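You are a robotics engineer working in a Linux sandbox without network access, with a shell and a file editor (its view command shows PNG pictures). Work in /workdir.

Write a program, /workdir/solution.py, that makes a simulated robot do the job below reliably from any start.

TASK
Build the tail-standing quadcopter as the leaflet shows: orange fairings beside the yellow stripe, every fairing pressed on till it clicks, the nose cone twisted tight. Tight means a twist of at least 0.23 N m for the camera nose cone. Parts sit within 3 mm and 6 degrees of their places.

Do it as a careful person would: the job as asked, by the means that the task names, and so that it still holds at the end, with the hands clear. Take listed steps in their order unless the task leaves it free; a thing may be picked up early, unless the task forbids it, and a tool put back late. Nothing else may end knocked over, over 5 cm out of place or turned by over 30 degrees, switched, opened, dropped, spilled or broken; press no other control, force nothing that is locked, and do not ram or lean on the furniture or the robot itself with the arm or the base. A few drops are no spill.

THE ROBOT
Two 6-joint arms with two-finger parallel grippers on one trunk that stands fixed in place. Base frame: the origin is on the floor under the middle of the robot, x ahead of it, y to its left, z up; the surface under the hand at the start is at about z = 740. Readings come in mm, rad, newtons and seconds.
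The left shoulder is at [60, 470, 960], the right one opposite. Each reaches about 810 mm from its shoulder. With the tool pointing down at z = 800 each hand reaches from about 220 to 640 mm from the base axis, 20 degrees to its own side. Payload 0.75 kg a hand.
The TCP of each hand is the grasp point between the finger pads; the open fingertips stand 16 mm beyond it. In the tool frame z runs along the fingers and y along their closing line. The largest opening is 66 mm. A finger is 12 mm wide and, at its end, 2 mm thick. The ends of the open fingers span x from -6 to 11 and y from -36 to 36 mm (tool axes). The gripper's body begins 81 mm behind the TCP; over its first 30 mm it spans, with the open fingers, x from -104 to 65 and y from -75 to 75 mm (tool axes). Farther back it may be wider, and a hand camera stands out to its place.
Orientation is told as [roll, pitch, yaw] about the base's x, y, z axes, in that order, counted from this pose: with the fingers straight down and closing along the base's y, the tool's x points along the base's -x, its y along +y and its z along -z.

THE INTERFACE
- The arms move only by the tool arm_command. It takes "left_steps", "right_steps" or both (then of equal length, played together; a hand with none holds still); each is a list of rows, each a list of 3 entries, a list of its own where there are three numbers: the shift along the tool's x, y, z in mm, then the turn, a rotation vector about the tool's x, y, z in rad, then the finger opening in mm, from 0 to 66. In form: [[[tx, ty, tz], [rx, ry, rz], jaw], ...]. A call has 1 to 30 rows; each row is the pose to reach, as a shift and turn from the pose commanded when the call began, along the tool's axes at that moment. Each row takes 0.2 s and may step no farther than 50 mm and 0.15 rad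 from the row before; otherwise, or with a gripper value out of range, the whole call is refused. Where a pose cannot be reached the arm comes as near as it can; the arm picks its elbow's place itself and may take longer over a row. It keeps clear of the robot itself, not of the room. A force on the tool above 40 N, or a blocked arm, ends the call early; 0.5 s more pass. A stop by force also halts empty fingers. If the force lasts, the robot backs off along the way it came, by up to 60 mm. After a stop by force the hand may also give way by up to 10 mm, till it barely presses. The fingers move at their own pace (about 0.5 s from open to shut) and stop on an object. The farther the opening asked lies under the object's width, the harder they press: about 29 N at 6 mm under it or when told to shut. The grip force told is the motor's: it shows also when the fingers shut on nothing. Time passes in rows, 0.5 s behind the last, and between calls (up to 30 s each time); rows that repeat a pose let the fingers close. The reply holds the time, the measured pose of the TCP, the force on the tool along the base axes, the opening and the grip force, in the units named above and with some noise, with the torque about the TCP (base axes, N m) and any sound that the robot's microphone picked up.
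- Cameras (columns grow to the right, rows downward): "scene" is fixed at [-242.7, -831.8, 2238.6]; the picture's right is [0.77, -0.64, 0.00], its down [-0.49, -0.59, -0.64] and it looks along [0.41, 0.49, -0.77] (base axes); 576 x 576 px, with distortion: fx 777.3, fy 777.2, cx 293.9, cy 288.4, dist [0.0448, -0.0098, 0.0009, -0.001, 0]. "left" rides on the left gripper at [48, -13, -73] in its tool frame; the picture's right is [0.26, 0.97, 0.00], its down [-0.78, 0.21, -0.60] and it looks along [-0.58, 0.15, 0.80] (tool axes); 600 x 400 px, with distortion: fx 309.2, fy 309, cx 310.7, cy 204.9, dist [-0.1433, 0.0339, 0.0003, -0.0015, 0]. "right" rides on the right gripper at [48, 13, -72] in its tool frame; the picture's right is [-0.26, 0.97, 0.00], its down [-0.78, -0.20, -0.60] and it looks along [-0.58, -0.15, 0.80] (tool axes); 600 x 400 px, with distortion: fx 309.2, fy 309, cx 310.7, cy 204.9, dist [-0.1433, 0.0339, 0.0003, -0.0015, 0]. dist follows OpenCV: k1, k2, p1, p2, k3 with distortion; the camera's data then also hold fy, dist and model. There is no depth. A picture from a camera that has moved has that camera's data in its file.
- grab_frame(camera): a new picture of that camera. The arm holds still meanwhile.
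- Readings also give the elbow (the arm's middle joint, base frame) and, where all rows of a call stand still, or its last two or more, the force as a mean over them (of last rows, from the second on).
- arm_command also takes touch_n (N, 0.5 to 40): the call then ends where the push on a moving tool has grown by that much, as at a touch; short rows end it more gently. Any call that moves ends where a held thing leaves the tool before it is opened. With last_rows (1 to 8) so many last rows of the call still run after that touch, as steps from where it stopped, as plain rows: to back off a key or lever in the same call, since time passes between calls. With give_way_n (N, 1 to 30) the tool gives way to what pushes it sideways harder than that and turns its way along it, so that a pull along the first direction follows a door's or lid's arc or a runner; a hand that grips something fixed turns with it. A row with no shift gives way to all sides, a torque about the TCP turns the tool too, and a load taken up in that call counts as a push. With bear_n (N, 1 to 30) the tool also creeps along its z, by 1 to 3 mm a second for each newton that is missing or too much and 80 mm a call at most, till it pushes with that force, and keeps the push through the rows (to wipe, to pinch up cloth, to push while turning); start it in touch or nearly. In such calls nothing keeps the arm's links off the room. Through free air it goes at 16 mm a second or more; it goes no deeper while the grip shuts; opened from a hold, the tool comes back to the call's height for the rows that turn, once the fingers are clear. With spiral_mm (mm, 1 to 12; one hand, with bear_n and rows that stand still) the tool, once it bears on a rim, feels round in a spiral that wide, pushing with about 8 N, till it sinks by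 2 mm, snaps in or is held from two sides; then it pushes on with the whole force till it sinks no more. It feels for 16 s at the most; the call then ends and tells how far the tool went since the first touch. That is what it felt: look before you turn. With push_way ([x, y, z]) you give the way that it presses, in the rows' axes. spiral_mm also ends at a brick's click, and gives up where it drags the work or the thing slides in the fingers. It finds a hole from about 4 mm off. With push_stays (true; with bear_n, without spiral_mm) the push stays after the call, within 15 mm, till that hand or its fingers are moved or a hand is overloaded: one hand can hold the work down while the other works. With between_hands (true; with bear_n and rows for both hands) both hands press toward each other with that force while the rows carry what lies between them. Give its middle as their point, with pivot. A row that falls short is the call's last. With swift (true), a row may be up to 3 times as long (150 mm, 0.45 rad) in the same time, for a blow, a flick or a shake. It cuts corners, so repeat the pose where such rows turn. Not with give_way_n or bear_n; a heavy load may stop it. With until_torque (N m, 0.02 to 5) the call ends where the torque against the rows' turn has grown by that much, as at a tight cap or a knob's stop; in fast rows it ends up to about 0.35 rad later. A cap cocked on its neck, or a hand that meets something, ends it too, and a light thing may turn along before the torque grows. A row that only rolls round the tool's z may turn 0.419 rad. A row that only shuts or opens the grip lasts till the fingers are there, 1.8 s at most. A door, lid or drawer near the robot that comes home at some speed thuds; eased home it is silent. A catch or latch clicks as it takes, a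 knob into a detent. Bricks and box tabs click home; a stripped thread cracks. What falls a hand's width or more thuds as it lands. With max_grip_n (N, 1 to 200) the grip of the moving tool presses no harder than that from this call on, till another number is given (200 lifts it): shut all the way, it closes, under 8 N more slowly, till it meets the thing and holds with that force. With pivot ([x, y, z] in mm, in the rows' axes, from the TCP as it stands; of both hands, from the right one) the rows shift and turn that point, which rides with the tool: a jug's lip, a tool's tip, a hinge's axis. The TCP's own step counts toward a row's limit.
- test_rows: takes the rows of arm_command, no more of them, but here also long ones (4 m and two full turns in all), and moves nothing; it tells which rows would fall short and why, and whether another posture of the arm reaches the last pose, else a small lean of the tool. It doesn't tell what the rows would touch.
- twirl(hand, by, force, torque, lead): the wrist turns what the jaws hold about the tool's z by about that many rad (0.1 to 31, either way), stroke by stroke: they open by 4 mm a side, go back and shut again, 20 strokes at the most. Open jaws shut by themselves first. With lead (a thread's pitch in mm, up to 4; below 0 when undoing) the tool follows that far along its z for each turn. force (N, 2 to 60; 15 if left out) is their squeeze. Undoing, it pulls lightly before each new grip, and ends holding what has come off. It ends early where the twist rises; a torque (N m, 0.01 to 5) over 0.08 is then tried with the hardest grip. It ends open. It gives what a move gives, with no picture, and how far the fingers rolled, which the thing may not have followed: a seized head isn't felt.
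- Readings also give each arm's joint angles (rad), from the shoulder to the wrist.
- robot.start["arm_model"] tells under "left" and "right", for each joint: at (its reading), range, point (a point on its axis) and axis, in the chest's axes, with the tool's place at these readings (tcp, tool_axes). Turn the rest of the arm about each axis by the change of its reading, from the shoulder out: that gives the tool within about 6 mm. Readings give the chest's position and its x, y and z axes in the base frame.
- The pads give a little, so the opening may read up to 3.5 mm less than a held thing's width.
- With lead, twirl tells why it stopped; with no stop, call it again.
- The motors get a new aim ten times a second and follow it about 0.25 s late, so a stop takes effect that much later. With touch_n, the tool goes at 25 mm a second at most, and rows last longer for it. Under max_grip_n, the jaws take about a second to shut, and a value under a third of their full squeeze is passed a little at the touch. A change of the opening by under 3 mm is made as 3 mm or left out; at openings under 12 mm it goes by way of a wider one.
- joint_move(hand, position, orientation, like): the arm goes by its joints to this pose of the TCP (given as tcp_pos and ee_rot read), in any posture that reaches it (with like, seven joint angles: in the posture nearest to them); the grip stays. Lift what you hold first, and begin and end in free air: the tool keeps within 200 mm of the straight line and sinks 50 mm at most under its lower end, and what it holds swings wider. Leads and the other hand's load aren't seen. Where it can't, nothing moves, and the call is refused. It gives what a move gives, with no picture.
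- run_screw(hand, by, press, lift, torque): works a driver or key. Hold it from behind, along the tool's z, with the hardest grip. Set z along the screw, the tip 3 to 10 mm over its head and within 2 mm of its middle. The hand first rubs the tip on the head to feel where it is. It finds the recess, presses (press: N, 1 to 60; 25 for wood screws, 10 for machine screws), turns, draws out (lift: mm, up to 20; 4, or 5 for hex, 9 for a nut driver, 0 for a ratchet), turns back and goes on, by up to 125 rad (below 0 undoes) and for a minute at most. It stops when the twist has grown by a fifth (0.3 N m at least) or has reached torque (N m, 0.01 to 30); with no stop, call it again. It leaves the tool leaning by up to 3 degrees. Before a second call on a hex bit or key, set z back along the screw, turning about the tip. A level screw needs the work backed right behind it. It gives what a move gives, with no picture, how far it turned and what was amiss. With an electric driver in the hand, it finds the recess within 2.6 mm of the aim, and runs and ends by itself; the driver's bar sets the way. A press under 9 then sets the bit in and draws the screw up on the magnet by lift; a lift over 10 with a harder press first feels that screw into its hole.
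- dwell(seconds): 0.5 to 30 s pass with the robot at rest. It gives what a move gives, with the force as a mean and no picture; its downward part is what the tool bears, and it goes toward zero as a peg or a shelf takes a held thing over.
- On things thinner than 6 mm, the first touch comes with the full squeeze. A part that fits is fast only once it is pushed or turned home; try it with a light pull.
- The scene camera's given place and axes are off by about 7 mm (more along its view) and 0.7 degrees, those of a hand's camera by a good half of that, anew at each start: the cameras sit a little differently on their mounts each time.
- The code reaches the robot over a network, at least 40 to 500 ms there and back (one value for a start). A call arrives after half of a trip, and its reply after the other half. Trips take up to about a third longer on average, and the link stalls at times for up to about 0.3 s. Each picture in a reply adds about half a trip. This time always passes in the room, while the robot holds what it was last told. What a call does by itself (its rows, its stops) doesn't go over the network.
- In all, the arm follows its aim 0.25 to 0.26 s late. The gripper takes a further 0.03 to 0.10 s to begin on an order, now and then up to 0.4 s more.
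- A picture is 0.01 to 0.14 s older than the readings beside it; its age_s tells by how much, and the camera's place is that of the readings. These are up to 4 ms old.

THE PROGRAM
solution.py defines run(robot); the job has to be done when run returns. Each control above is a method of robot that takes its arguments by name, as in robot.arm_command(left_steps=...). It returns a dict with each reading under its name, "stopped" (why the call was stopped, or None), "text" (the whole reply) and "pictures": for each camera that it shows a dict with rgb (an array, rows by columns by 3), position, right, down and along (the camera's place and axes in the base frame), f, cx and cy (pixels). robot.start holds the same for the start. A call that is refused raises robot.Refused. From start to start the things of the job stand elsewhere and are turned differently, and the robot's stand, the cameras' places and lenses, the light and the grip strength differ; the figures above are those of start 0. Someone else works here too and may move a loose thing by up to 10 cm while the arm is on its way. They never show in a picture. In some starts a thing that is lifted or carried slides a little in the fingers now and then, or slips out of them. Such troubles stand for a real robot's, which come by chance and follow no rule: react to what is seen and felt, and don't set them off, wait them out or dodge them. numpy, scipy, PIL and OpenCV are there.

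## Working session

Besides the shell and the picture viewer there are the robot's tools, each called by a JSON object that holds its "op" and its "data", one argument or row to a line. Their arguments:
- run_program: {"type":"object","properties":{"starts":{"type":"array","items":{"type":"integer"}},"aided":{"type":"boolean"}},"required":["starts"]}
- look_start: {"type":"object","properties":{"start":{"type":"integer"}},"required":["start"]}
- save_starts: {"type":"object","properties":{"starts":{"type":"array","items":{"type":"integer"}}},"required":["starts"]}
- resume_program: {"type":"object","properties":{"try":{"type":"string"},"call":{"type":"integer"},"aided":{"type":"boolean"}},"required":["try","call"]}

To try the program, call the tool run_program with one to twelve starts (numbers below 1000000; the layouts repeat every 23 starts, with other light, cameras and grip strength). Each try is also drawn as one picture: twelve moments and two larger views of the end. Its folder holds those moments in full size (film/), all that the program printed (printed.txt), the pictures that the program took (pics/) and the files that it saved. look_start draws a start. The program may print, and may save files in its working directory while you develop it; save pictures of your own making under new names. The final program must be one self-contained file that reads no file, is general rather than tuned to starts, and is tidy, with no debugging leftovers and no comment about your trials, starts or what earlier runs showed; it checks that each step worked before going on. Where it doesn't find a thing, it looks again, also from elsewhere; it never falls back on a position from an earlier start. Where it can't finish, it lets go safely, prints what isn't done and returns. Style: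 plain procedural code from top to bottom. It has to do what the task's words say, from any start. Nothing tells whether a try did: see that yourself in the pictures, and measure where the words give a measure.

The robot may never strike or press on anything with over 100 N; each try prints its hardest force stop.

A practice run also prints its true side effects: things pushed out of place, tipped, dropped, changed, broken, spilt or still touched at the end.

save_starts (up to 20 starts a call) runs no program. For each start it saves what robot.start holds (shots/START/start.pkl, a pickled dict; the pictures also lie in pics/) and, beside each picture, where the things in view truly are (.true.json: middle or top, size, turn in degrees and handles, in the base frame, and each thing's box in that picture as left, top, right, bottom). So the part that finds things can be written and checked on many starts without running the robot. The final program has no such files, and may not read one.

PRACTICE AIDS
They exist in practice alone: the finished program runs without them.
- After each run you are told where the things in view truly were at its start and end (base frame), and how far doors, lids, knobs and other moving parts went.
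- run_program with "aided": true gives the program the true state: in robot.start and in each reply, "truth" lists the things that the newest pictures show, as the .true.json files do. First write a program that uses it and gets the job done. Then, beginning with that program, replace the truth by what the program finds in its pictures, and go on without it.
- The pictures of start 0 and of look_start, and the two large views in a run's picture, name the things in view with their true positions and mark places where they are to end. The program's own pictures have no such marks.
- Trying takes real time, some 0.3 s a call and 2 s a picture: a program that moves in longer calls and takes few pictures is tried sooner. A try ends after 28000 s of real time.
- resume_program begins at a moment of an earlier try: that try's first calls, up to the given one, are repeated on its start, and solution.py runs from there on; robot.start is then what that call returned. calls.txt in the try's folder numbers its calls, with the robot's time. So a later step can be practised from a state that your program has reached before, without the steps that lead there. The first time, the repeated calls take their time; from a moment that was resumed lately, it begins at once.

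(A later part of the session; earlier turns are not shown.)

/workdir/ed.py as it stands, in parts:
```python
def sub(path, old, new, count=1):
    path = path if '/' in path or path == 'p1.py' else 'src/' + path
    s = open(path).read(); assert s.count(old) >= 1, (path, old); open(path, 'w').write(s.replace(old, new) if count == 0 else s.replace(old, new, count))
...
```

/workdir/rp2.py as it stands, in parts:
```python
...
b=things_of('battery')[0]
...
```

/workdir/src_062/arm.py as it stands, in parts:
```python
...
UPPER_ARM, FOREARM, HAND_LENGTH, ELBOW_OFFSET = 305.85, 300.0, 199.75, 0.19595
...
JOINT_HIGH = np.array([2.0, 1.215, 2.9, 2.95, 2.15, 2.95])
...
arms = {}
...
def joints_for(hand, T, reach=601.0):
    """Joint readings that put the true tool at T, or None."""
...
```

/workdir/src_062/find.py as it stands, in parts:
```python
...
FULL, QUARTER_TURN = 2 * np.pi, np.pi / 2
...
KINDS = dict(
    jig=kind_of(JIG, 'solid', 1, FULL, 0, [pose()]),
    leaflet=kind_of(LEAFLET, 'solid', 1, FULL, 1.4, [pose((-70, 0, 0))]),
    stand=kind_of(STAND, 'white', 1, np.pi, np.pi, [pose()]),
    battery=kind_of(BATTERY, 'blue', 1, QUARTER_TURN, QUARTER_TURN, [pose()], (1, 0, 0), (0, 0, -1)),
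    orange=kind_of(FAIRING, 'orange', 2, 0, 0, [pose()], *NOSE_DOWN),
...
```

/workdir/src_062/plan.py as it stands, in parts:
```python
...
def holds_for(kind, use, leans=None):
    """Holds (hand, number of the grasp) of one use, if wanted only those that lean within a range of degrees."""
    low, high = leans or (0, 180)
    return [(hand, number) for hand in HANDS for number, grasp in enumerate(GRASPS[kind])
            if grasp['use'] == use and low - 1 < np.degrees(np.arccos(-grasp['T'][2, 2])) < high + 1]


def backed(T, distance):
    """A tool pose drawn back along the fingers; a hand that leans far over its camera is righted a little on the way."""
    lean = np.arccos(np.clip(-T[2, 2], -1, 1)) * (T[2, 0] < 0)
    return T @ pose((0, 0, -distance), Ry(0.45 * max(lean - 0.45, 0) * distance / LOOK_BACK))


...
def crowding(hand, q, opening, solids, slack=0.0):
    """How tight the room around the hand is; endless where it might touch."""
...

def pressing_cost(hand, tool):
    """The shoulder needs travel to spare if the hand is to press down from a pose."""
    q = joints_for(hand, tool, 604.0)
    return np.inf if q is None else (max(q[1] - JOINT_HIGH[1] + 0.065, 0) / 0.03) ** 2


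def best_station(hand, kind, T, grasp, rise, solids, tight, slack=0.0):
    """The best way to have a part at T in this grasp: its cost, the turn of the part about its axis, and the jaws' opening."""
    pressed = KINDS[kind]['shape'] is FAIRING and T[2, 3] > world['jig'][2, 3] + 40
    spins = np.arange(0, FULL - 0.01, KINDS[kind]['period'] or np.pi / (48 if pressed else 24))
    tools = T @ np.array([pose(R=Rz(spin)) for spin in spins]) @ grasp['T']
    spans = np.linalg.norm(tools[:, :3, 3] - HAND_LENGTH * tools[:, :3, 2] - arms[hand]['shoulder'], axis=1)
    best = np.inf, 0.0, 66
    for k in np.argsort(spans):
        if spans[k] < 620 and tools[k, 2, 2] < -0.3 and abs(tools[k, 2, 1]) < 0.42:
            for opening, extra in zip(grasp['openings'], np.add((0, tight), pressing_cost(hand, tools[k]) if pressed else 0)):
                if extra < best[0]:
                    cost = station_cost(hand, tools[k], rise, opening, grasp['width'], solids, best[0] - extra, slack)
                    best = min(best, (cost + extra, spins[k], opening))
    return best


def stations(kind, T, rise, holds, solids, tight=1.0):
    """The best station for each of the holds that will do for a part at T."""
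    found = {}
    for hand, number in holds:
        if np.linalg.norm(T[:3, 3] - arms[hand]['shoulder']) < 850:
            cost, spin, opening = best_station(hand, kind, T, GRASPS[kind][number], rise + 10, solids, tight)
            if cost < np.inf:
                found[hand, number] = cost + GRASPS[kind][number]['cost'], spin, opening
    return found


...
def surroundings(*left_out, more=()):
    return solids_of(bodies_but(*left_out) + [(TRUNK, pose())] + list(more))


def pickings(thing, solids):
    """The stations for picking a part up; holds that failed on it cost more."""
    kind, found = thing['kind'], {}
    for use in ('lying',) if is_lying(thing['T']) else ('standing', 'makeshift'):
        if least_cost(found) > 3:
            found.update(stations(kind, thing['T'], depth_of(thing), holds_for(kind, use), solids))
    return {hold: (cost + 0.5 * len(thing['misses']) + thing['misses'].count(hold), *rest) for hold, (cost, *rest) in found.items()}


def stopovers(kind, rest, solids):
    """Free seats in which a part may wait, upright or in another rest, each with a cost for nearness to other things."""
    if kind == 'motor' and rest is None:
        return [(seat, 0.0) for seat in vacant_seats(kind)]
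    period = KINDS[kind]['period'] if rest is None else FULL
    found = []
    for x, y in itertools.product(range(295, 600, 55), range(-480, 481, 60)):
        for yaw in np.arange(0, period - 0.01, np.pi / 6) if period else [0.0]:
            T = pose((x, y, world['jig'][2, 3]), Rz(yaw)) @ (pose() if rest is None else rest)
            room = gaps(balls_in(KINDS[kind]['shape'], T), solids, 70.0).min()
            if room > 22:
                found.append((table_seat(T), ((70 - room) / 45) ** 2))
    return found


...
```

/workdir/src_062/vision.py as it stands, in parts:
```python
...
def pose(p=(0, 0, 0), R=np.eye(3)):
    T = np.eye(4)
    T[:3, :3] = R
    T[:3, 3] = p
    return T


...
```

```bash
cd /workdir; cat >> rp2.py <<'E'
    tool=b['T']@g['T']; hi=dv.JOINT_HIGH.copy(); dv.JOINT_HIGH[1]=2
    for T in (planned@g['T'],tool):
        q=joints_for('right',T,605.7)
        print('      q',q,'span %.1f'%np.linalg.norm(T[:3,3]-HAND_LENGTH*T[:3,2]-arms['right']['shoulder']), [None if joints_for('right',backed(T,d),605.7) is None else round(joints_for('right',backed(T,d),605.7)[1],3) for d in (25,55,95)], q is not None and crowding('right',q,46,surroundings(b)))
    dv.JOINT_HIGH[:]=hi
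E
python3 rp2.py | grep -v "recheck\|sighted"; sed -n 140,270p src/arm.py
```

```text
PLAN battery ('right', 15) table cost 5.7 slack 0.0 lean 56 standing [ 0.  0. 66.] head 68 46
569 tool head -16 lean 37 [ 628.86 -164.36  878.51]
   battery [ 701.98 -192.1   737.57] yaw -18.9 up 1.00 share 0.95 clar 0.96
   moved [-1.04 -5.88 -0.55 -0.    0.    0.06] [inf, inf, inf, inf]
      q [ 0.19  1.2   0.66  1.11  0.95 -1.49] span 590.6 [np.float64(1.108), np.float64(1.016), np.float64(0.915)] 0.04550626403943522
      q [ 0.17  1.26  0.54  1.08  1.05 -1.48] span 597.6 [np.float64(1.16), np.float64(1.066), np.float64(0.968)] 1.6797878692264379
571 tool head -19 lean 42 [ 666.32 -177.37  833.83]
   battery [ 701.06 -192.32  738.56] yaw -21.0 up 1.00 share 0.82 clar 1.24
   moved [-1.96 -6.1   0.45 -0.   -0.    0.02] [np.float64(0.5435048310914785), np.float64(0.4813597096980951), np.float64(0.4813597096980951), np.float64(0.4813597096980951)]
      q [ 0.19  1.2   0.66  1.11  0.95 -1.49] span 590.6 [np.float64(1.108), np.float64(1.016), np.float64(0.915)] 0.16167063529344924
      q [ 0.18  1.2   0.66  1.11  0.98 -1.51] span 590.6 [np.float64(1.109), np.float64(1.019), np.float64(0.92)] 0.06214512139338342
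PLAN battery ('right', 5) bay cost 2.8 slack 0.0 lean 51 standing [ 0.  0. 58.] head -21 46
574 tool head -21 lean 40 [ 623.01 -160.43  869.52]
   battery [ 701.38 -192.71  737.93] yaw -22.0 up 1.00 share 0.85 clar 0.91
   moved [ 0.32 -0.39 -0.64 -0.    0.   -0.02] [inf, inf, inf, inf]
      q [ 0.59  1.21  0.61 -0.84  0.98  1.38] span 593.8 [np.float64(1.118), np.float64(1.026), np.float64(0.925)] 0.0
      q [ 0.59  1.24  0.56 -0.83  1.01  1.37] span 596.7 [np.float64(1.138), np.float64(1.045), np.float64(0.945)] 0.0
PLAN battery ('right', 14) bay cost 5.2 slack 0.0 lean 51 standing [ 0.  0. 66.] head 68 46
578 tool head -22 lean 43 [ 619.67 -156.56  863.02]
   battery [ 701.03 -193.25  738.41] yaw -23.5 up 1.00 share 0.81 clar 0.87
   moved [-0.35 -0.54  0.49 -0.   -0.   -0.02] [np.float64(0.4240336555465632), np.float64(0.4240336555465632), np.float64(0.4240336555465632), np.float64(0.4240336555465632)]
      q [ 0.2   1.2   0.6   0.96  0.99 -1.37] span 594.2 [np.float64(1.112), np.float64(1.022), np.float64(0.923)] 0.0
      q [ 0.2   1.18  0.66  0.97  0.96 -1.38] span 590.4 [np.float64(1.086), np.float64(0.997), np.float64(0.898)] 0.0
PLAN battery ('right', 5) bay cost 4.6 slack 0.0 lean 51 standing [ 0.  0. 58.] head 67 46
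581 tool head 66 lean 40 [ 669.26 -267.96  868.88]
   battery [ 701.34 -188.2   737.96] yaw -18.8 up 1.00 share 0.77 clar 0.93
   moved [ 0.31  5.06 -0.45  0.   -0.    0.08] [inf, inf, inf, inf]
      q [ 0.2   1.19  0.66  0.98  0.95 -1.39] span 590.7 [np.float64(1.099), np.float64(1.009), np.float64(0.908)] 0.0
      q [ 0.2   1.3   0.43  0.94  1.08 -1.35] span 602.3 [np.float64(1.188), np.float64(1.089), np.float64(0.988)] 2.133675566721456
PLAN battery ('right', 13) bay cost 5.5 slack 0.0 lean 46 standing [ 0.  0. 66.] head -19 46
584 tool head -18 lean 37 [ 628.98 -160.46  882.94]
   battery [ 701.52 -192.49  737.78] yaw -21.7 up 1.00 share 0.84 clar 0.96
   moved [ 0.18 -4.29 -0.18 -0.    0.   -0.05] [inf, inf, inf, inf]
      q [ 0.57  1.21  0.54 -0.69  1.01  1.22] span 597.8 [np.float64(1.113), np.float64(1.02), np.float64(0.919)] 0.0
      q [ 0.57  1.27  0.43 -0.68  1.09  1.21] span 602.6 [np.float64(1.155), np.float64(1.06), np.float64(0.96)] 0.0
PLAN battery ('right', 6) table cost 6.2 slack 0.0 lean 56 standing [ 0.  0. 58.] head -22 46
587 tool head 68 lean 39 [ 669.77 -267.48  873.54]
   battery [ 702.14 -188.08  737.9 ] yaw -22.3 up 1.00 share 0.79 clar 0.93
   moved [ 0.62  4.41  0.12  0.   -0.01 -0.01] [inf, inf, inf, inf]
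      q [ 0.61  1.21  0.66 -0.98  0.96  1.51] span 590.8 [np.float64(1.12), np.float64(1.027), np.float64(0.926)] 0.0
      q [ 0.61  1.25  0.6  -0.97  0.99  1.5 ] span 594.7 [np.float64(1.145), np.float64(1.05), np.float64(0.948)] 0.0
589 tool head 67 lean 46 [ 687.53 -223.64  839.43]
   battery [ 703.38 -184.59  737.9 ] yaw -15.8 up 1.00 share 0.71 clar 1.23
   moved [ 1.86  7.9   0.11  0.   -0.    0.1 ] [np.float64(0.5299375133491806), np.float64(0.4080028893332685), np.float64(0.35104355146361127), np.float64(0.3124391256273513)]
      q [ 0.61  1.21  0.66 -0.98  0.96  1.51] span 590.8 [np.float64(1.12), np.float64(1.027), np.float64(0.926)] 0.0
      q [ 0.6   1.16  0.77 -1.02  0.84  1.51] span 582.2 [np.float64(1.068), np.float64(0.974), np.float64(0.868)] 0.040987323131179455
PLAN battery ('right', 4) bay cost 4.3 slack 0.0 lean 46 standing [ 0.  0. 58.] head -16 46
592 tool head -16 lean 37 [ 630.48 -161.69  874.4 ]
   battery [ 701.66 -192.05  737.94] yaw -19.9 up 1.00 share 0.91 clar 0.97
   moved [-1.71 -7.46  0.05 -0.    0.   -0.07] [inf, inf, inf, inf]
      q [ 0.57  1.21  0.57 -0.68  0.95  1.19] span 596.1 [np.float64(1.109), np.float64(1.013), np.float64(0.907)] 0.0
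      q [ 0.57  1.24  0.52 -0.69  1.02  1.23] span 598.9 [np.float64(1.134), np.float64(1.039), np.float64(0.937)] 0.0
PLAN battery ('right', 5) bay cost 7.7 slack 0.0 lean 51 standing [ 0.  0. 58.] head -20 46
595 tool head -19 lean 40 [ 623.87 -160.5   869.4 ]
   battery [ 701.62 -192.36  738.24] yaw -21.3 up 1.00 share 0.89 clar 0.92
   moved [-0.05 -0.31  0.3  -0.    0.   -0.03] [inf, inf, inf, inf]
      q [ 0.58  1.2   0.64 -0.85  0.95  1.38] span 592.0 [np.float64(1.105), np.float64(1.013), np.float64(0.912)] 0.0
      q [ 0.59  1.23  0.58 -0.84  0.99  1.37] span 595.5 [np.float64(1.129), np.float64(1.036), np.float64(0.935)] 0.0
    path += path[-1:] * hold
    for first in range(0, len(path), 28):
        part = path[first:first + 28]
        back = inv(chain(hand, arm['aim'])[0])
        steps = [back @ chain(hand, q)[0] for q in part]
        rows = [[S[:3, 3].tolist(), turn_of(S[:3, :3]).tolist(), float(arm['jaw'])] for S in steps]
        try:
            reply = take_readings(world['robot'].arm_command(**{hand + '_steps': rows}))
        except world['robot'].Refused:
            return False
        world['heard'] += reply['text'].partition('heard')[2]
        arm['aim'] = part[-1]
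        if reply['stopped'] or 'approached as far as' in reply['text']:
            arm.update(aim=arm['q'] + dead_band(hand, arm['q'])[0], adrift=True)
            return False
    return True


def settle(hand):
    """Make the arm's aim known again after a call that ended early: a move by the joints sets it outright."""
    arm, robot = arms[hand], world['robot']
    arm.update(aim=arm['q'] + dead_band(hand, arm['q'])[0], adrift=False)
    T = chain(hand, arm['aim'])[0]
    try:
        take_readings(robot.joint_move(hand=hand, position=T[:3, 3].tolist(),
                                       orientation=Rotation.from_matrix(T[:3, :3] @ DOWN).as_euler('xyz').tolist(),
                                       like=np.insert(arm['aim'] * JOINT_SIGNS[hand], 2, 0).tolist()))
    except robot.Refused:
        arm['aim'] = arm['q'].copy()


def dead_band(hand, q):
    """Middle and half width of the range of aims, counted from q, in which sag and friction keep the joints at q."""
    tool, axes, points = chain(hand, q)
    loads = ((7.85, (points[0] + points[2]) / 2, 2), (7.16, (points[2] + points[3]) / 2, 3), (7.06, apply(tool, [-15, 0, -105]), 6))
    torque = sum(-weight / 1000 * turn_slopes(axes, points, place)[2] * (np.arange(6) < joints) for weight, place, joints in loads)
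    return -GIVE * torque, STICTION + 0.0015 * np.abs(torque)


def aims_for(hand, path, start):
    """Aims that lead the joints along the path by as much as sag and friction hold them back."""
    aims, at = [], start
    for q in path:
        way = np.sign(q - at) * (np.abs(q - at) > 0.0006)
        middle, half = dead_band(hand, q)
        aims.append(q + middle + way * half)
        at = np.where(way != 0, q, at)
    return aims


def drive(hand, path, pace=45.0, hold=1):
    return play(hand, aims_for(hand, path, arms[hand]['q']), pace, hold)


def within_reach(hand, T, reach=602.0):
    """T, drawn level toward the shoulder as far as the arm's length demands."""
    wrist = T[:3, 3] - HAND_LENGTH * T[:3, 2] - arms[hand]['shoulder'] - arms[hand]['errors'][6:9]
    excess = np.hypot(*wrist[:2]) - np.sqrt(max(reach ** 2 - wrist[2] ** 2, 0))
    return pose(-max(excess, 0) * unit(wrist * [1, 1, 0])) @ T


def straight(hand, first, last, step=12.0):
    """Joint vectors along the straight way between two tool poses, or None where part of it is out of reach."""
    way = gap(last, first)
    count = int(max(np.linalg.norm(way[:3]) / step, np.linalg.norm(way[3:]) / 0.1)) + 1
    path = [joints_for(hand, within_reach(hand, nudged(first, way * k / count), 603.5), 604.0) for k in range(1, count + 1)]
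    return None if any(q is None for q in path) else path


def glide(hand, goal, step=12.0, hold=1):
    path = straight(hand, tool_pose(hand), goal, step)
    return path is not None and drive(hand, path, hold=hold)


def hover(hand, goal, point, good, tries, rise=10.0):
    """Come down onto the goal over and over, each time allowing for the last miss, till a point of the tool misses it
    by so little that good(miss, tries so far) holds. Tells whether it came near.

    Every joint arrives moving, and the same way each time, so that its friction acts alike."""
    arm = arms[hand]
    q, over = joints_for(hand, goal, 604.0), joints_for(hand, within_reach(hand, raised(goal, rise), 604.0), 604.5)
    if q is None or over is None:
        return False
    tool, axes, points = chain(hand, q, arm['errors'])
    J = turn_slopes(axes, points, apply(tool, point))
    back = np.where(np.linalg.solve(J, np.eye(6)[2]) < 0, -1, 1) * np.maximum(np.abs(over - q), [0.005, 0.005, 0.006, 0.012, 0.012, 0.012])
    aims = aims_for(hand, [over] + [q + share * back for share in (1, 0.6, 0.35, 0.15, 0)], q)
    trim = np.zeros(6)
    for k in range(tries):
        if not play(hand, [aims[n] + trim for n in (0, 0, 1, 1, 2, 3, 4, 5)], hold=2):
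            return False
        miss = apply(tool_pose(hand), point) - apply(goal, point)
        if good(miss, k):
            break
        trim -= J[:3].T @ np.linalg.solve(J[:3] @ J[:3].T + 30.0 ** 2 * np.eye(3), np.clip(miss, -3, 3) * [0.6, 0.6, 0.4])
    note('hover', k + 1, miss)
    return np.hypot(*miss[:2]) < 3 and miss[2] < 6


def ease(hand, shift):
    """Go on by a small shift from where the tool is, keeping the lead that the joints have."""
    arm = arms[hand]
    start = tool_pose(hand)
    path = straight(hand, start, pose(shift) @ start, 2.0)
    return path is not None and play(hand, [q + arm['aim'] - arm['q'] for q in path], hold=1)


def push_lead(hand, q, point, force):
    """How far the aim must lead the joints for a point of the tool to push down with a force in N."""
    tool, axes, points = chain(hand, q)
    return -GIVE * turn_slopes(axes, points, apply(tool, point))[2] * force / 1000


def bear(hand, force, point, base, rows=3):
    """Push down on a point of the tool with a force in N, by leading the aim beyond base."""
    arm = arms[hand]
    aim = np.minimum(base + push_lead(hand, arm['q'], point, force), JOINT_HIGH + 0.004)
    return play(hand, [arm['aim'] + (aim - arm['aim']) * (k + 1) / rows for k in range(rows)], hold=2)


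def relax(hand):
    """Take back whatever lead or push the aim has, so that the tool stays where it is when the fingers open."""
    return play(hand, [arms[hand]['q'] + dead_band(hand, arms[hand]['q'])[0]], hold=1)


def set_jaw(hand, opening):
    arms[hand]['jaw'] = opening
    return play(hand, [arms[hand]['aim']], hold=3)
```

```bash
cd /workdir; cat > edit21.py <<'E'
from ed import *
sub('plan.py','''def pressing_cost(hand, tool):
    """The shoulder needs travel to spare if the hand is to press down from a pose."""''','''def shoulder_cost(hand, tool):
    """The shoulder needs travel to spare if the hand is to press down from a pose, or if the pose may yet change a little."""''')
sub('plan.py','def best_station(hand, kind, T, grasp, rise, solids, tight, slack=0.0):','def best_station(hand, kind, T, grasp, rise, solids, tight, slack=0.0, wary=False):')
sub('plan.py','np.add((0, tight), pressing_cost(hand, tools[k]) if pressed else 0)','np.add((0, tight), shoulder_cost(hand, tools[k]) if pressed or wary else 0)')
sub('plan.py','def stations(kind, T, rise, holds, solids, tight=1.0):','def stations(kind, T, rise, holds, solids, tight=1.0, wary=False):')
sub('plan.py','GRASPS[kind][number], rise + 10, solids, tight)','GRASPS[kind][number], rise + 10, solids, tight, wary=wary)')
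sub('plan.py','"""The stations for picking a part up; holds that failed on it cost more."""','"""The stations for picking a part up. After a miss, the holds that failed and those at the end of the arm\'s range cost more."""')
sub('plan.py','holds_for(kind, use), solids))','holds_for(kind, use), solids, wary=bool(thing[\'misses\'])))')
sub('plan.py','each with a cost for nearness to other things."""','each with a cost for nearness to the robot and other things."""')
sub('plan.py','((70 - room) / 45) ** 2))','((70 - room) / 45) ** 2 + max(350 - x, 0) / 55))')
E
python3 edit21.py; grep -n pressing_cost src/*.py; python3 rp2.py | grep -v "recheck\|sighted"
```

```text
PLAN battery ('right', 15) table cost 5.7 slack 0.0 lean 56 standing [ 0.  0. 66.] head 68 46
569 tool head -16 lean 37 [ 628.86 -164.36  878.51]
   battery [ 701.98 -192.1   737.57] yaw -18.9 up 1.00 share 0.95 clar 0.96
   moved [-1.04 -5.88 -0.55 -0.    0.    0.06] [inf, inf, inf, inf]
      q [ 0.19  1.2   0.66  1.11  0.95 -1.49] span 590.6 [np.float64(1.108), np.float64(1.016), np.float64(0.915)] 0.04550626403943522
      q [ 0.17  1.26  0.54  1.08  1.05 -1.48] span 597.6 [np.float64(1.16), np.float64(1.066), np.float64(0.968)] 1.6797878692264379
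571 tool head -19 lean 42 [ 666.32 -177.37  833.83]
   battery [ 701.06 -192.32  738.56] yaw -21.0 up 1.00 share 0.82 clar 1.24
   moved [-1.96 -6.1   0.45 -0.   -0.    0.02] [np.float64(0.5435048310914785), np.float64(0.4813597096980951), np.float64(0.4813597096980951), np.float64(0.4813597096980951)]
      q [ 0.19  1.2   0.66  1.11  0.95 -1.49] span 590.6 [np.float64(1.108), np.float64(1.016), np.float64(0.915)] 0.16167063529344924
      q [ 0.18  1.2   0.66  1.11  0.98 -1.51] span 590.6 [np.float64(1.109), np.float64(1.019), np.float64(0.92)] 0.06214512139338342
PLAN battery ('right', 6) table cost 6.7 slack 0.0 lean 56 standing [ 0.  0. 58.] head -21 46
574 tool head -21 lean 40 [ 623.01 -160.43  869.52]
   battery [ 701.38 -192.71  737.93] yaw -22.0 up 1.00 share 0.85 clar 0.91
   moved [ 0.32 -0.39 -0.64 -0.    0.   -0.02] [inf, inf, inf, inf]
      q [ 0.6   1.2   0.69 -0.99  0.95  1.53] span 588.4 [np.float64(1.105), np.float64(1.013), np.float64(0.912)] 0.0
      q [ 0.61  1.22  0.65 -0.98  0.97  1.51] span 591.4 [np.float64(1.124), np.float64(1.031), np.float64(0.93)] 0.0
PLAN battery ('right', 14) bay cost 8.5 slack 0.0 lean 51 standing [ 0.  0. 66.] head 68 46
578 tool head -22 lean 43 [ 619.67 -156.56  863.02]
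   battery [ 701.03 -193.25  738.41] yaw -23.5 up 1.00 share 0.81 clar 0.87
   moved [-0.35 -0.54  0.49 -0.   -0.   -0.02] [np.float64(0.4240336555465632), np.float64(0.4240336555465632), np.float64(0.4240336555465632), np.float64(0.4240336555465632)]
      q [ 0.2   1.2   0.6   0.96  0.99 -1.37] span 594.2 [np.float64(1.112), np.float64(1.022), np.float64(0.923)] 0.0
      q [ 0.2   1.18  0.66  0.97  0.96 -1.38] span 590.4 [np.float64(1.086), np.float64(0.997), np.float64(0.898)] 0.0
PLAN battery ('right', 5) bay cost 5.5 slack 0.0 lean 51 standing [ 0.  0. 58.] head 67 46
581 tool head 66 lean 40 [ 669.26 -267.96  868.88]
   battery [ 701.34 -188.2   737.96] yaw -18.8 up 1.00 share 0.77 clar 0.93
   moved [ 0.31  5.06 -0.45  0.   -0.    0.08] [inf, inf, inf, inf]
      q [ 0.2   1.19  0.66  0.98  0.95 -1.39] span 590.7 [np.float64(1.099), np.float64(1.009), np.float64(0.908)] 0.0
      q [ 0.2   1.3   0.43  0.94  1.08 -1.35] span 602.3 [np.float64(1.188), np.float64(1.089), np.float64(0.988)] 2.133675566721456
PLAN battery ('right', 5) bay cost 7.0 slack 0.0 lean 51 standing [ 0.  0. 58.] head -19 46
584 tool head -18 lean 37 [ 628.98 -160.46  882.94]
   battery [ 701.52 -192.49  737.78] yaw -21.7 up 1.00 share 0.84 clar 0.96
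   moved [ 0.18 -4.29 -0.18 -0.    0.   -0.05] [inf, inf, inf, inf]
      q [ 0.59  1.19  0.66 -0.85  0.93  1.38] span 590.9 [np.float64(1.098), np.float64(1.006), np.float64(0.903)] 0.0
      q [ 0.59  1.23  0.57 -0.83  1.    1.37] span 596.1 [np.float64(1.134), np.float64(1.041), np.float64(0.94)] 0.0
PLAN battery ('right', 21) table cost 11.6 slack 0.0 lean 40 makeshift [ 0.  0. 58.] head 51 46
587 tool head 68 lean 39 [ 669.77 -267.48  873.54]
   battery [ 702.14 -188.08  737.9 ] yaw -22.3 up 1.00 share 0.79 clar 0.93
   moved [ 0.62  4.41  0.12  0.   -0.01 -0.01] [np.float64(0.16469432176037727), np.float64(0.16469432176037727), np.float64(0.16469432176037727), np.float64(0.16469432176037727)]
      q [ 0.29  1.1   0.75  0.61  0.8  -0.89] span 584.0 [np.float64(1.008), np.float64(0.914), np.float64(0.804)] 0.0
      q [ 0.3   1.1   0.75  0.6   0.78 -0.87] span 583.8 [np.float64(1.007), np.float64(0.912), np.float64(0.801)] 0.0
589 tool head 67 lean 46 [ 687.53 -223.64  839.43]
   battery [ 703.38 -184.59  737.9 ] yaw -15.8 up 1.00 share 0.71 clar 1.23
   moved [ 1.86  7.9   0.11  0.   -0.    0.1 ] [np.float64(0.8195153562441173), np.float64(0.8195153562441173), np.float64(0.8195153562441173), np.float64(0.8195153562441173)]
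      q [ 0.29  1.1   0.75  0.61  0.8  -0.89] span 584.0 [np.float64(1.008), np.float64(0.914), np.float64(0.804)] 0.0
      q [ 0.28  1.18  0.57  0.63  0.93 -0.95] span 595.9 [np.float64(1.083), np.float64(0.984), np.float64(0.874)] 0.0
PLAN battery ('right', 5) bay cost 7.6 slack 0.0 lean 51 standing [ 0.  0. 58.] head -16 46
592 tool head -16 lean 37 [ 630.48 -161.69  874.4 ]
   battery [ 701.66 -192.05  737.94] yaw -19.9 up 1.00 share 0.91 clar 0.97
   moved [-1.71 -7.46  0.05 -0.    0.   -0.07] [np.float64(0.5099831140807176), np.float64(0.5099831140807176), np.float64(0.5099831140807176), np.float64(0.5099831140807176)]
      q [ 0.58  1.17  0.69 -0.85  0.88  1.35] span 588.5 [np.float64(1.081), np.float64(0.987), np.float64(0.882)] 0.0
      q [ 0.58  1.2   0.64 -0.85  0.95  1.38] span 592.0 [np.float64(1.105), np.float64(1.013), np.float64(0.912)] 0.0
PLAN battery ('right', 6) table cost 9.5 slack 0.0 lean 56 standing [ 0.  0. 58.] head -20 46
595 tool head -19 lean 40 [ 623.87 -160.5   869.4 ]
   battery [ 701.62 -192.36  738.24] yaw -21.3 up 1.00 share 0.89 clar 0.92
   moved [-0.05 -0.31  0.3  -0.    0.   -0.03] [np.float64(0.48870657347737967), np.float64(0.45499182143720923), np.float64(0.44516827026708244), np.float64(0.44516827026708244)]
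      q [ 0.6   1.18  0.72 -1.    0.92  1.53] span 586.4 [np.float64(1.093), np.float64(1.001), np.float64(0.899)] 0.0
      q [ 0.6   1.21  0.67 -0.98  0.96  1.51] span 590.1 [np.float64(1.115), np.float64(1.022), np.float64(0.921)] 0.0
```

```bash
cd /workdir; cat > edit22.py <<'E'
from ed import *
sub('plan.py','tight, slack=0.0, wary=False):','tight, slack=0.0, wariness=0):')
sub('plan.py','''    spins = np.arange(0, FULL - 0.01, KINDS[kind]['period'] or np.pi / (48 if pressed else 24))
''','''    weight = pressed + wariness
    spins = np.arange(0, FULL - 0.01, KINDS[kind]['period'] or np.pi / (48 if pressed else 24))
''')
sub('plan.py','shoulder_cost(hand, tools[k]) if pressed or wary else 0)','weight * shoulder_cost(hand, tools[k]) if weight else 0)')
sub('plan.py','tight=1.0, wary=False):','tight=1.0, wariness=0):')
sub('plan.py','tight, wary=wary)','tight, wariness=wariness)')
sub('plan.py',"wary=bool(thing['misses'])))","wariness=3 * len(thing['misses'])))")
E
python3 edit22.py; python3 rp2.py | grep -v "recheck\|sighted" | cut -c1-170
```

```text
PLAN battery ('right', 15) table cost 5.7 slack 0.0 lean 56 standing [ 0.  0. 66.] head 68 46
569 tool head -16 lean 37 [ 628.86 -164.36  878.51]
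   battery [ 701.98 -192.1   737.57] yaw -18.9 up 1.00 share 0.95 clar 0.96
   moved [-1.04 -5.88 -0.55 -0.    0.    0.06] [inf, inf, inf, inf]
      q [ 0.19  1.2   0.66  1.11  0.95 -1.49] span 590.6 [np.float64(1.108), np.float64(1.016), np.float64(0.915)] 0.04550626403943522
      q [ 0.17  1.26  0.54  1.08  1.05 -1.48] span 597.6 [np.float64(1.16), np.float64(1.066), np.float64(0.968)] 1.6797878692264379
571 tool head -19 lean 42 [ 666.32 -177.37  833.83]
   battery [ 701.06 -192.32  738.56] yaw -21.0 up 1.00 share 0.82 clar 1.24
   moved [-1.96 -6.1   0.45 -0.   -0.    0.02] [np.float64(0.5435048310914785), np.float64(0.4813597096980951), np.float64(0.4813597096980951), np.float64(0.4813597096980
      q [ 0.19  1.2   0.66  1.11  0.95 -1.49] span 590.6 [np.float64(1.108), np.float64(1.016), np.float64(0.915)] 0.16167063529344924
      q [ 0.18  1.2   0.66  1.11  0.98 -1.51] span 590.6 [np.float64(1.109), np.float64(1.019), np.float64(0.92)] 0.06214512139338342
PLAN battery ('right', 21) table cost 9.6 slack 0.0 lean 40 makeshift [ 0.  0. 58.] head 52 46
574 tool head -21 lean 40 [ 623.01 -160.43  869.52]
   battery [ 701.38 -192.71  737.93] yaw -22.0 up 1.00 share 0.85 clar 0.91
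   moved [ 0.32 -0.39 -0.64 -0.    0.   -0.02] [np.float64(0.16267670281110402), np.float64(0.16267670281110402), np.float64(0.16267670281110402), np.float64(0.1626767028
      q [ 0.28  1.1   0.75  0.62  0.8  -0.9 ] span 583.9 [np.float64(1.008), np.float64(0.914), np.float64(0.805)] 0.0
      q [ 0.29  1.09  0.76  0.61  0.79 -0.88] span 583.2 [np.float64(1.004), np.float64(0.91), np.float64(0.8)] 0.0
PLAN battery ('right', 30) table cost 10.1 slack 0.0 lean 40 makeshift [ 0.  0. 58.] head -5 46
578 tool head -22 lean 43 [ 619.67 -156.56  863.02]
   battery [ 701.03 -193.25  738.41] yaw -23.5 up 1.00 share 0.81 clar 0.87
   moved [-0.35 -0.54  0.49 -0.   -0.   -0.02] [np.float64(0.17677313039158604), np.float64(0.17677313039158604), np.float64(0.17677313039158604), np.float64(0.1767731303
      q [ 0.5   1.1   0.74 -0.48  0.81  0.89] span 584.4 [np.float64(1.009), np.float64(0.916), np.float64(0.806)] 0.0
      q [ 0.51  1.11  0.73 -0.49  0.83  0.92] span 585.8 [np.float64(1.017), np.float64(0.924), np.float64(0.815)] 0.0
PLAN battery ('right', 15) table cost 9.4 slack 0.0 lean 56 standing [ 0.  0. 66.] head 67 46
581 tool head 66 lean 40 [ 669.26 -267.96  868.88]
   battery [ 701.34 -188.2   737.96] yaw -18.8 up 1.00 share 0.77 clar 0.93
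   moved [ 0.31  5.06 -0.45  0.   -0.    0.08] [inf, inf, inf, inf]
      q [ 0.19  1.16  0.74  1.13  0.92 -1.53] span 584.5 [np.float64(1.073), np.float64(0.983), np.float64(0.884)] 0.0
      q [ 0.18  1.25  0.55  1.08  1.04 -1.48] span 597.0 [np.float64(1.154), np.float64(1.061), np.float64(0.962)] 0.7929753355728107
PLAN battery ('right', 22) table cost 11.2 slack 0.0 lean 46 makeshift [ 0.  0. 58.] head 54 46
584 tool head -18 lean 37 [ 628.98 -160.46  882.94]
   battery [ 701.52 -192.49  737.78] yaw -21.7 up 1.00 share 0.84 clar 0.96
   moved [ 0.18 -4.29 -0.18 -0.    0.   -0.05] [np.float64(0.21232677448156778), np.float64(0.21232677448156778), np.float64(0.21232677448156778), np.float64(0.2123267744
      q [ 0.27  1.07  0.85  0.84  0.72 -1.14] span 575.0 [np.float64(0.988), np.float64(0.896), np.float64(0.788)] 0.0
      q [ 0.27  1.05  0.89  0.83  0.67 -1.1 ] span 570.4 [np.float64(0.966), np.float64(0.874), np.float64(0.764)] 0.0
PLAN battery ('right', 31) table cost 11.7 slack 0.0 lean 46 makeshift [ 0.  0. 58.] head -5 46
587 tool head 68 lean 39 [ 669.77 -267.48  873.54]
   battery [ 702.14 -188.08  737.9 ] yaw -22.3 up 1.00 share 0.79 clar 0.93
   moved [ 0.62  4.41  0.12  0.   -0.01 -0.01] [np.float64(0.2159743409400941), np.float64(0.2159743409400941), np.float64(0.2159743409400941), np.float64(0.2159743409400
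      q [ 0.52  1.05  0.89 -0.69  0.67  1.1 ] span 570.7 [np.float64(0.966), np.float64(0.874), np.float64(0.764)] 0.0
      q [ 0.53  1.07  0.86 -0.7   0.69  1.12] span 573.5 [np.float64(0.979), np.float64(0.886), np.float64(0.777)] 0.0
589 tool head 67 lean 46 [ 687.53 -223.64  839.43]
   battery [ 703.38 -184.59  737.9 ] yaw -15.8 up 1.00 share 0.71 clar 1.23
   moved [ 1.86  7.9   0.11  0.   -0.    0.1 ] [np.float64(0.21370681325114685), np.float64(0.21370681325114685), np.float64(0.21370681325114685), np.float64(0.2137068132
      q [ 0.52  1.05  0.89 -0.69  0.67  1.1 ] span 570.7 [np.float64(0.966), np.float64(0.874), np.float64(0.764)] 0.0
      q [ 0.5   1.04  0.92 -0.63  0.59  0.98] span 567.9 [np.float64(0.951), np.float64(0.856), np.float64(0.743)] 0.0
PLAN battery ('right', 14) bay cost 8.0 slack 0.0 lean 51 standing [ 0.  0. 66.] head -16 46
592 tool head -16 lean 37 [ 630.48 -161.69  874.4 ]
   battery [ 701.66 -192.05  737.94] yaw -19.9 up 1.00 share 0.91 clar 0.97
   moved [-1.71 -7.46  0.05 -0.    0.   -0.07] [np.float64(0.48919160167193404), np.float64(0.48919160167193404), np.float64(0.48919160167193404), np.float64(0.4891916016
      q [ 0.58  1.16  0.69 -0.84  0.89  1.34] span 588.2 [np.float64(1.067), np.float64(0.975), np.float64(0.872)] 0.0
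      q [ 0.58  1.18  0.64 -0.84  0.96  1.37] span 591.7 [np.float64(1.092), np.float64(1.002), np.float64(0.902)] 0.0
PLAN battery ('right', 23) table cost 12.8 slack 0.0 lean 51 makeshift [ 0.  0. 58.] head 53 46
595 tool head -19 lean 40 [ 623.87 -160.5   869.4 ]
   battery [ 701.62 -192.36  738.24] yaw -21.3 up 1.00 share 0.89 clar 0.92
   moved [-0.05 -0.31  0.3  -0.    0.   -0.03] [np.float64(0.25795074262985573), np.float64(0.25795074262985573), np.float64(0.25795074262985573), np.float64(0.2579507426
      q [ 0.25  1.05  0.96  1.05  0.64 -1.35] span 563.7 [np.float64(0.96), np.float64(0.867), np.float64(0.758)] 0.0
      q [ 0.26  1.03  0.98  1.05  0.61 -1.33] span 561.3 [np.float64(0.948), np.float64(0.855), np.float64(0.745)] 0.0
```

```bash
cd /workdir; python3 fin.py; awk 'length>140' solution.py; diff final_062.py solution.py; python3 -c "import solution"; cp solution.py final_065.py; cp -r src src_065; df -h /workdir | tail -1
```

```text
unused top set()
lines 2605 longest 139 over 140: 0
1406,1407c1406,1407
< def pressing_cost(hand, tool):
<     """The shoulder needs travel to spare if the hand is to press down from a pose."""
---
> def shoulder_cost(hand, tool):
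>     """The shoulder needs travel to spare if the hand is to press down from a pose, or if the pose may yet change a little."""
1412c1412
< def best_station(hand, kind, T, grasp, rise, solids, tight, slack=0.0):
---
> def best_station(hand, kind, T, grasp, rise, solids, tight, slack=0.0, wariness=0):
1414a1415
>     weight = pressed + wariness
1421c1422
<             for opening, extra in zip(grasp['openings'], np.add((0, tight), pressing_cost(hand, tools[k]) if pressed else 0)):
---
>             for opening, extra in zip(grasp['openings'], np.add((0, tight), weight * shoulder_cost(hand, tools[k]) if weight else 0)):
1428c1429
< def stations(kind, T, rise, holds, solids, tight=1.0):
---
> def stations(kind, T, rise, holds, solids, tight=1.0, wariness=0):
1433c1434
<             cost, spin, opening = best_station(hand, kind, T, GRASPS[kind][number], rise + 10, solids, tight)
---
>             cost, spin, opening = best_station(hand, kind, T, GRASPS[kind][number], rise + 10, solids, tight, wariness=wariness)
1459c1460
<     """The stations for picking a part up; holds that failed on it cost more."""
---
>     """The stations for picking a part up. After a miss, the holds that failed and those at the end of the arm's range cost more."""
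1463c1464
<             found.update(stations(kind, thing['T'], depth_of(thing), holds_for(kind, use), solids))
---
>             found.update(stations(kind, thing['T'], depth_of(thing), holds_for(kind, use), solids, wariness=3 * len(thing['misses'])))
1468c1469
<     """Free seats in which a part may wait, upright or in another rest, each with a cost for nearness to other things."""
---
>     """Free seats in which a part may wait, upright or in another rest, each with a cost for nearness to the robot and other things."""
1478c1479
<                 found.append((table_seat(T), ((70 - room) / 45) ** 2))
---
>                 found.append((table_seat(T), ((70 - room) / 45) ** 2 + max(350 - x, 0) / 55))
/dev/vda        252G   25G   57G  31% /
```

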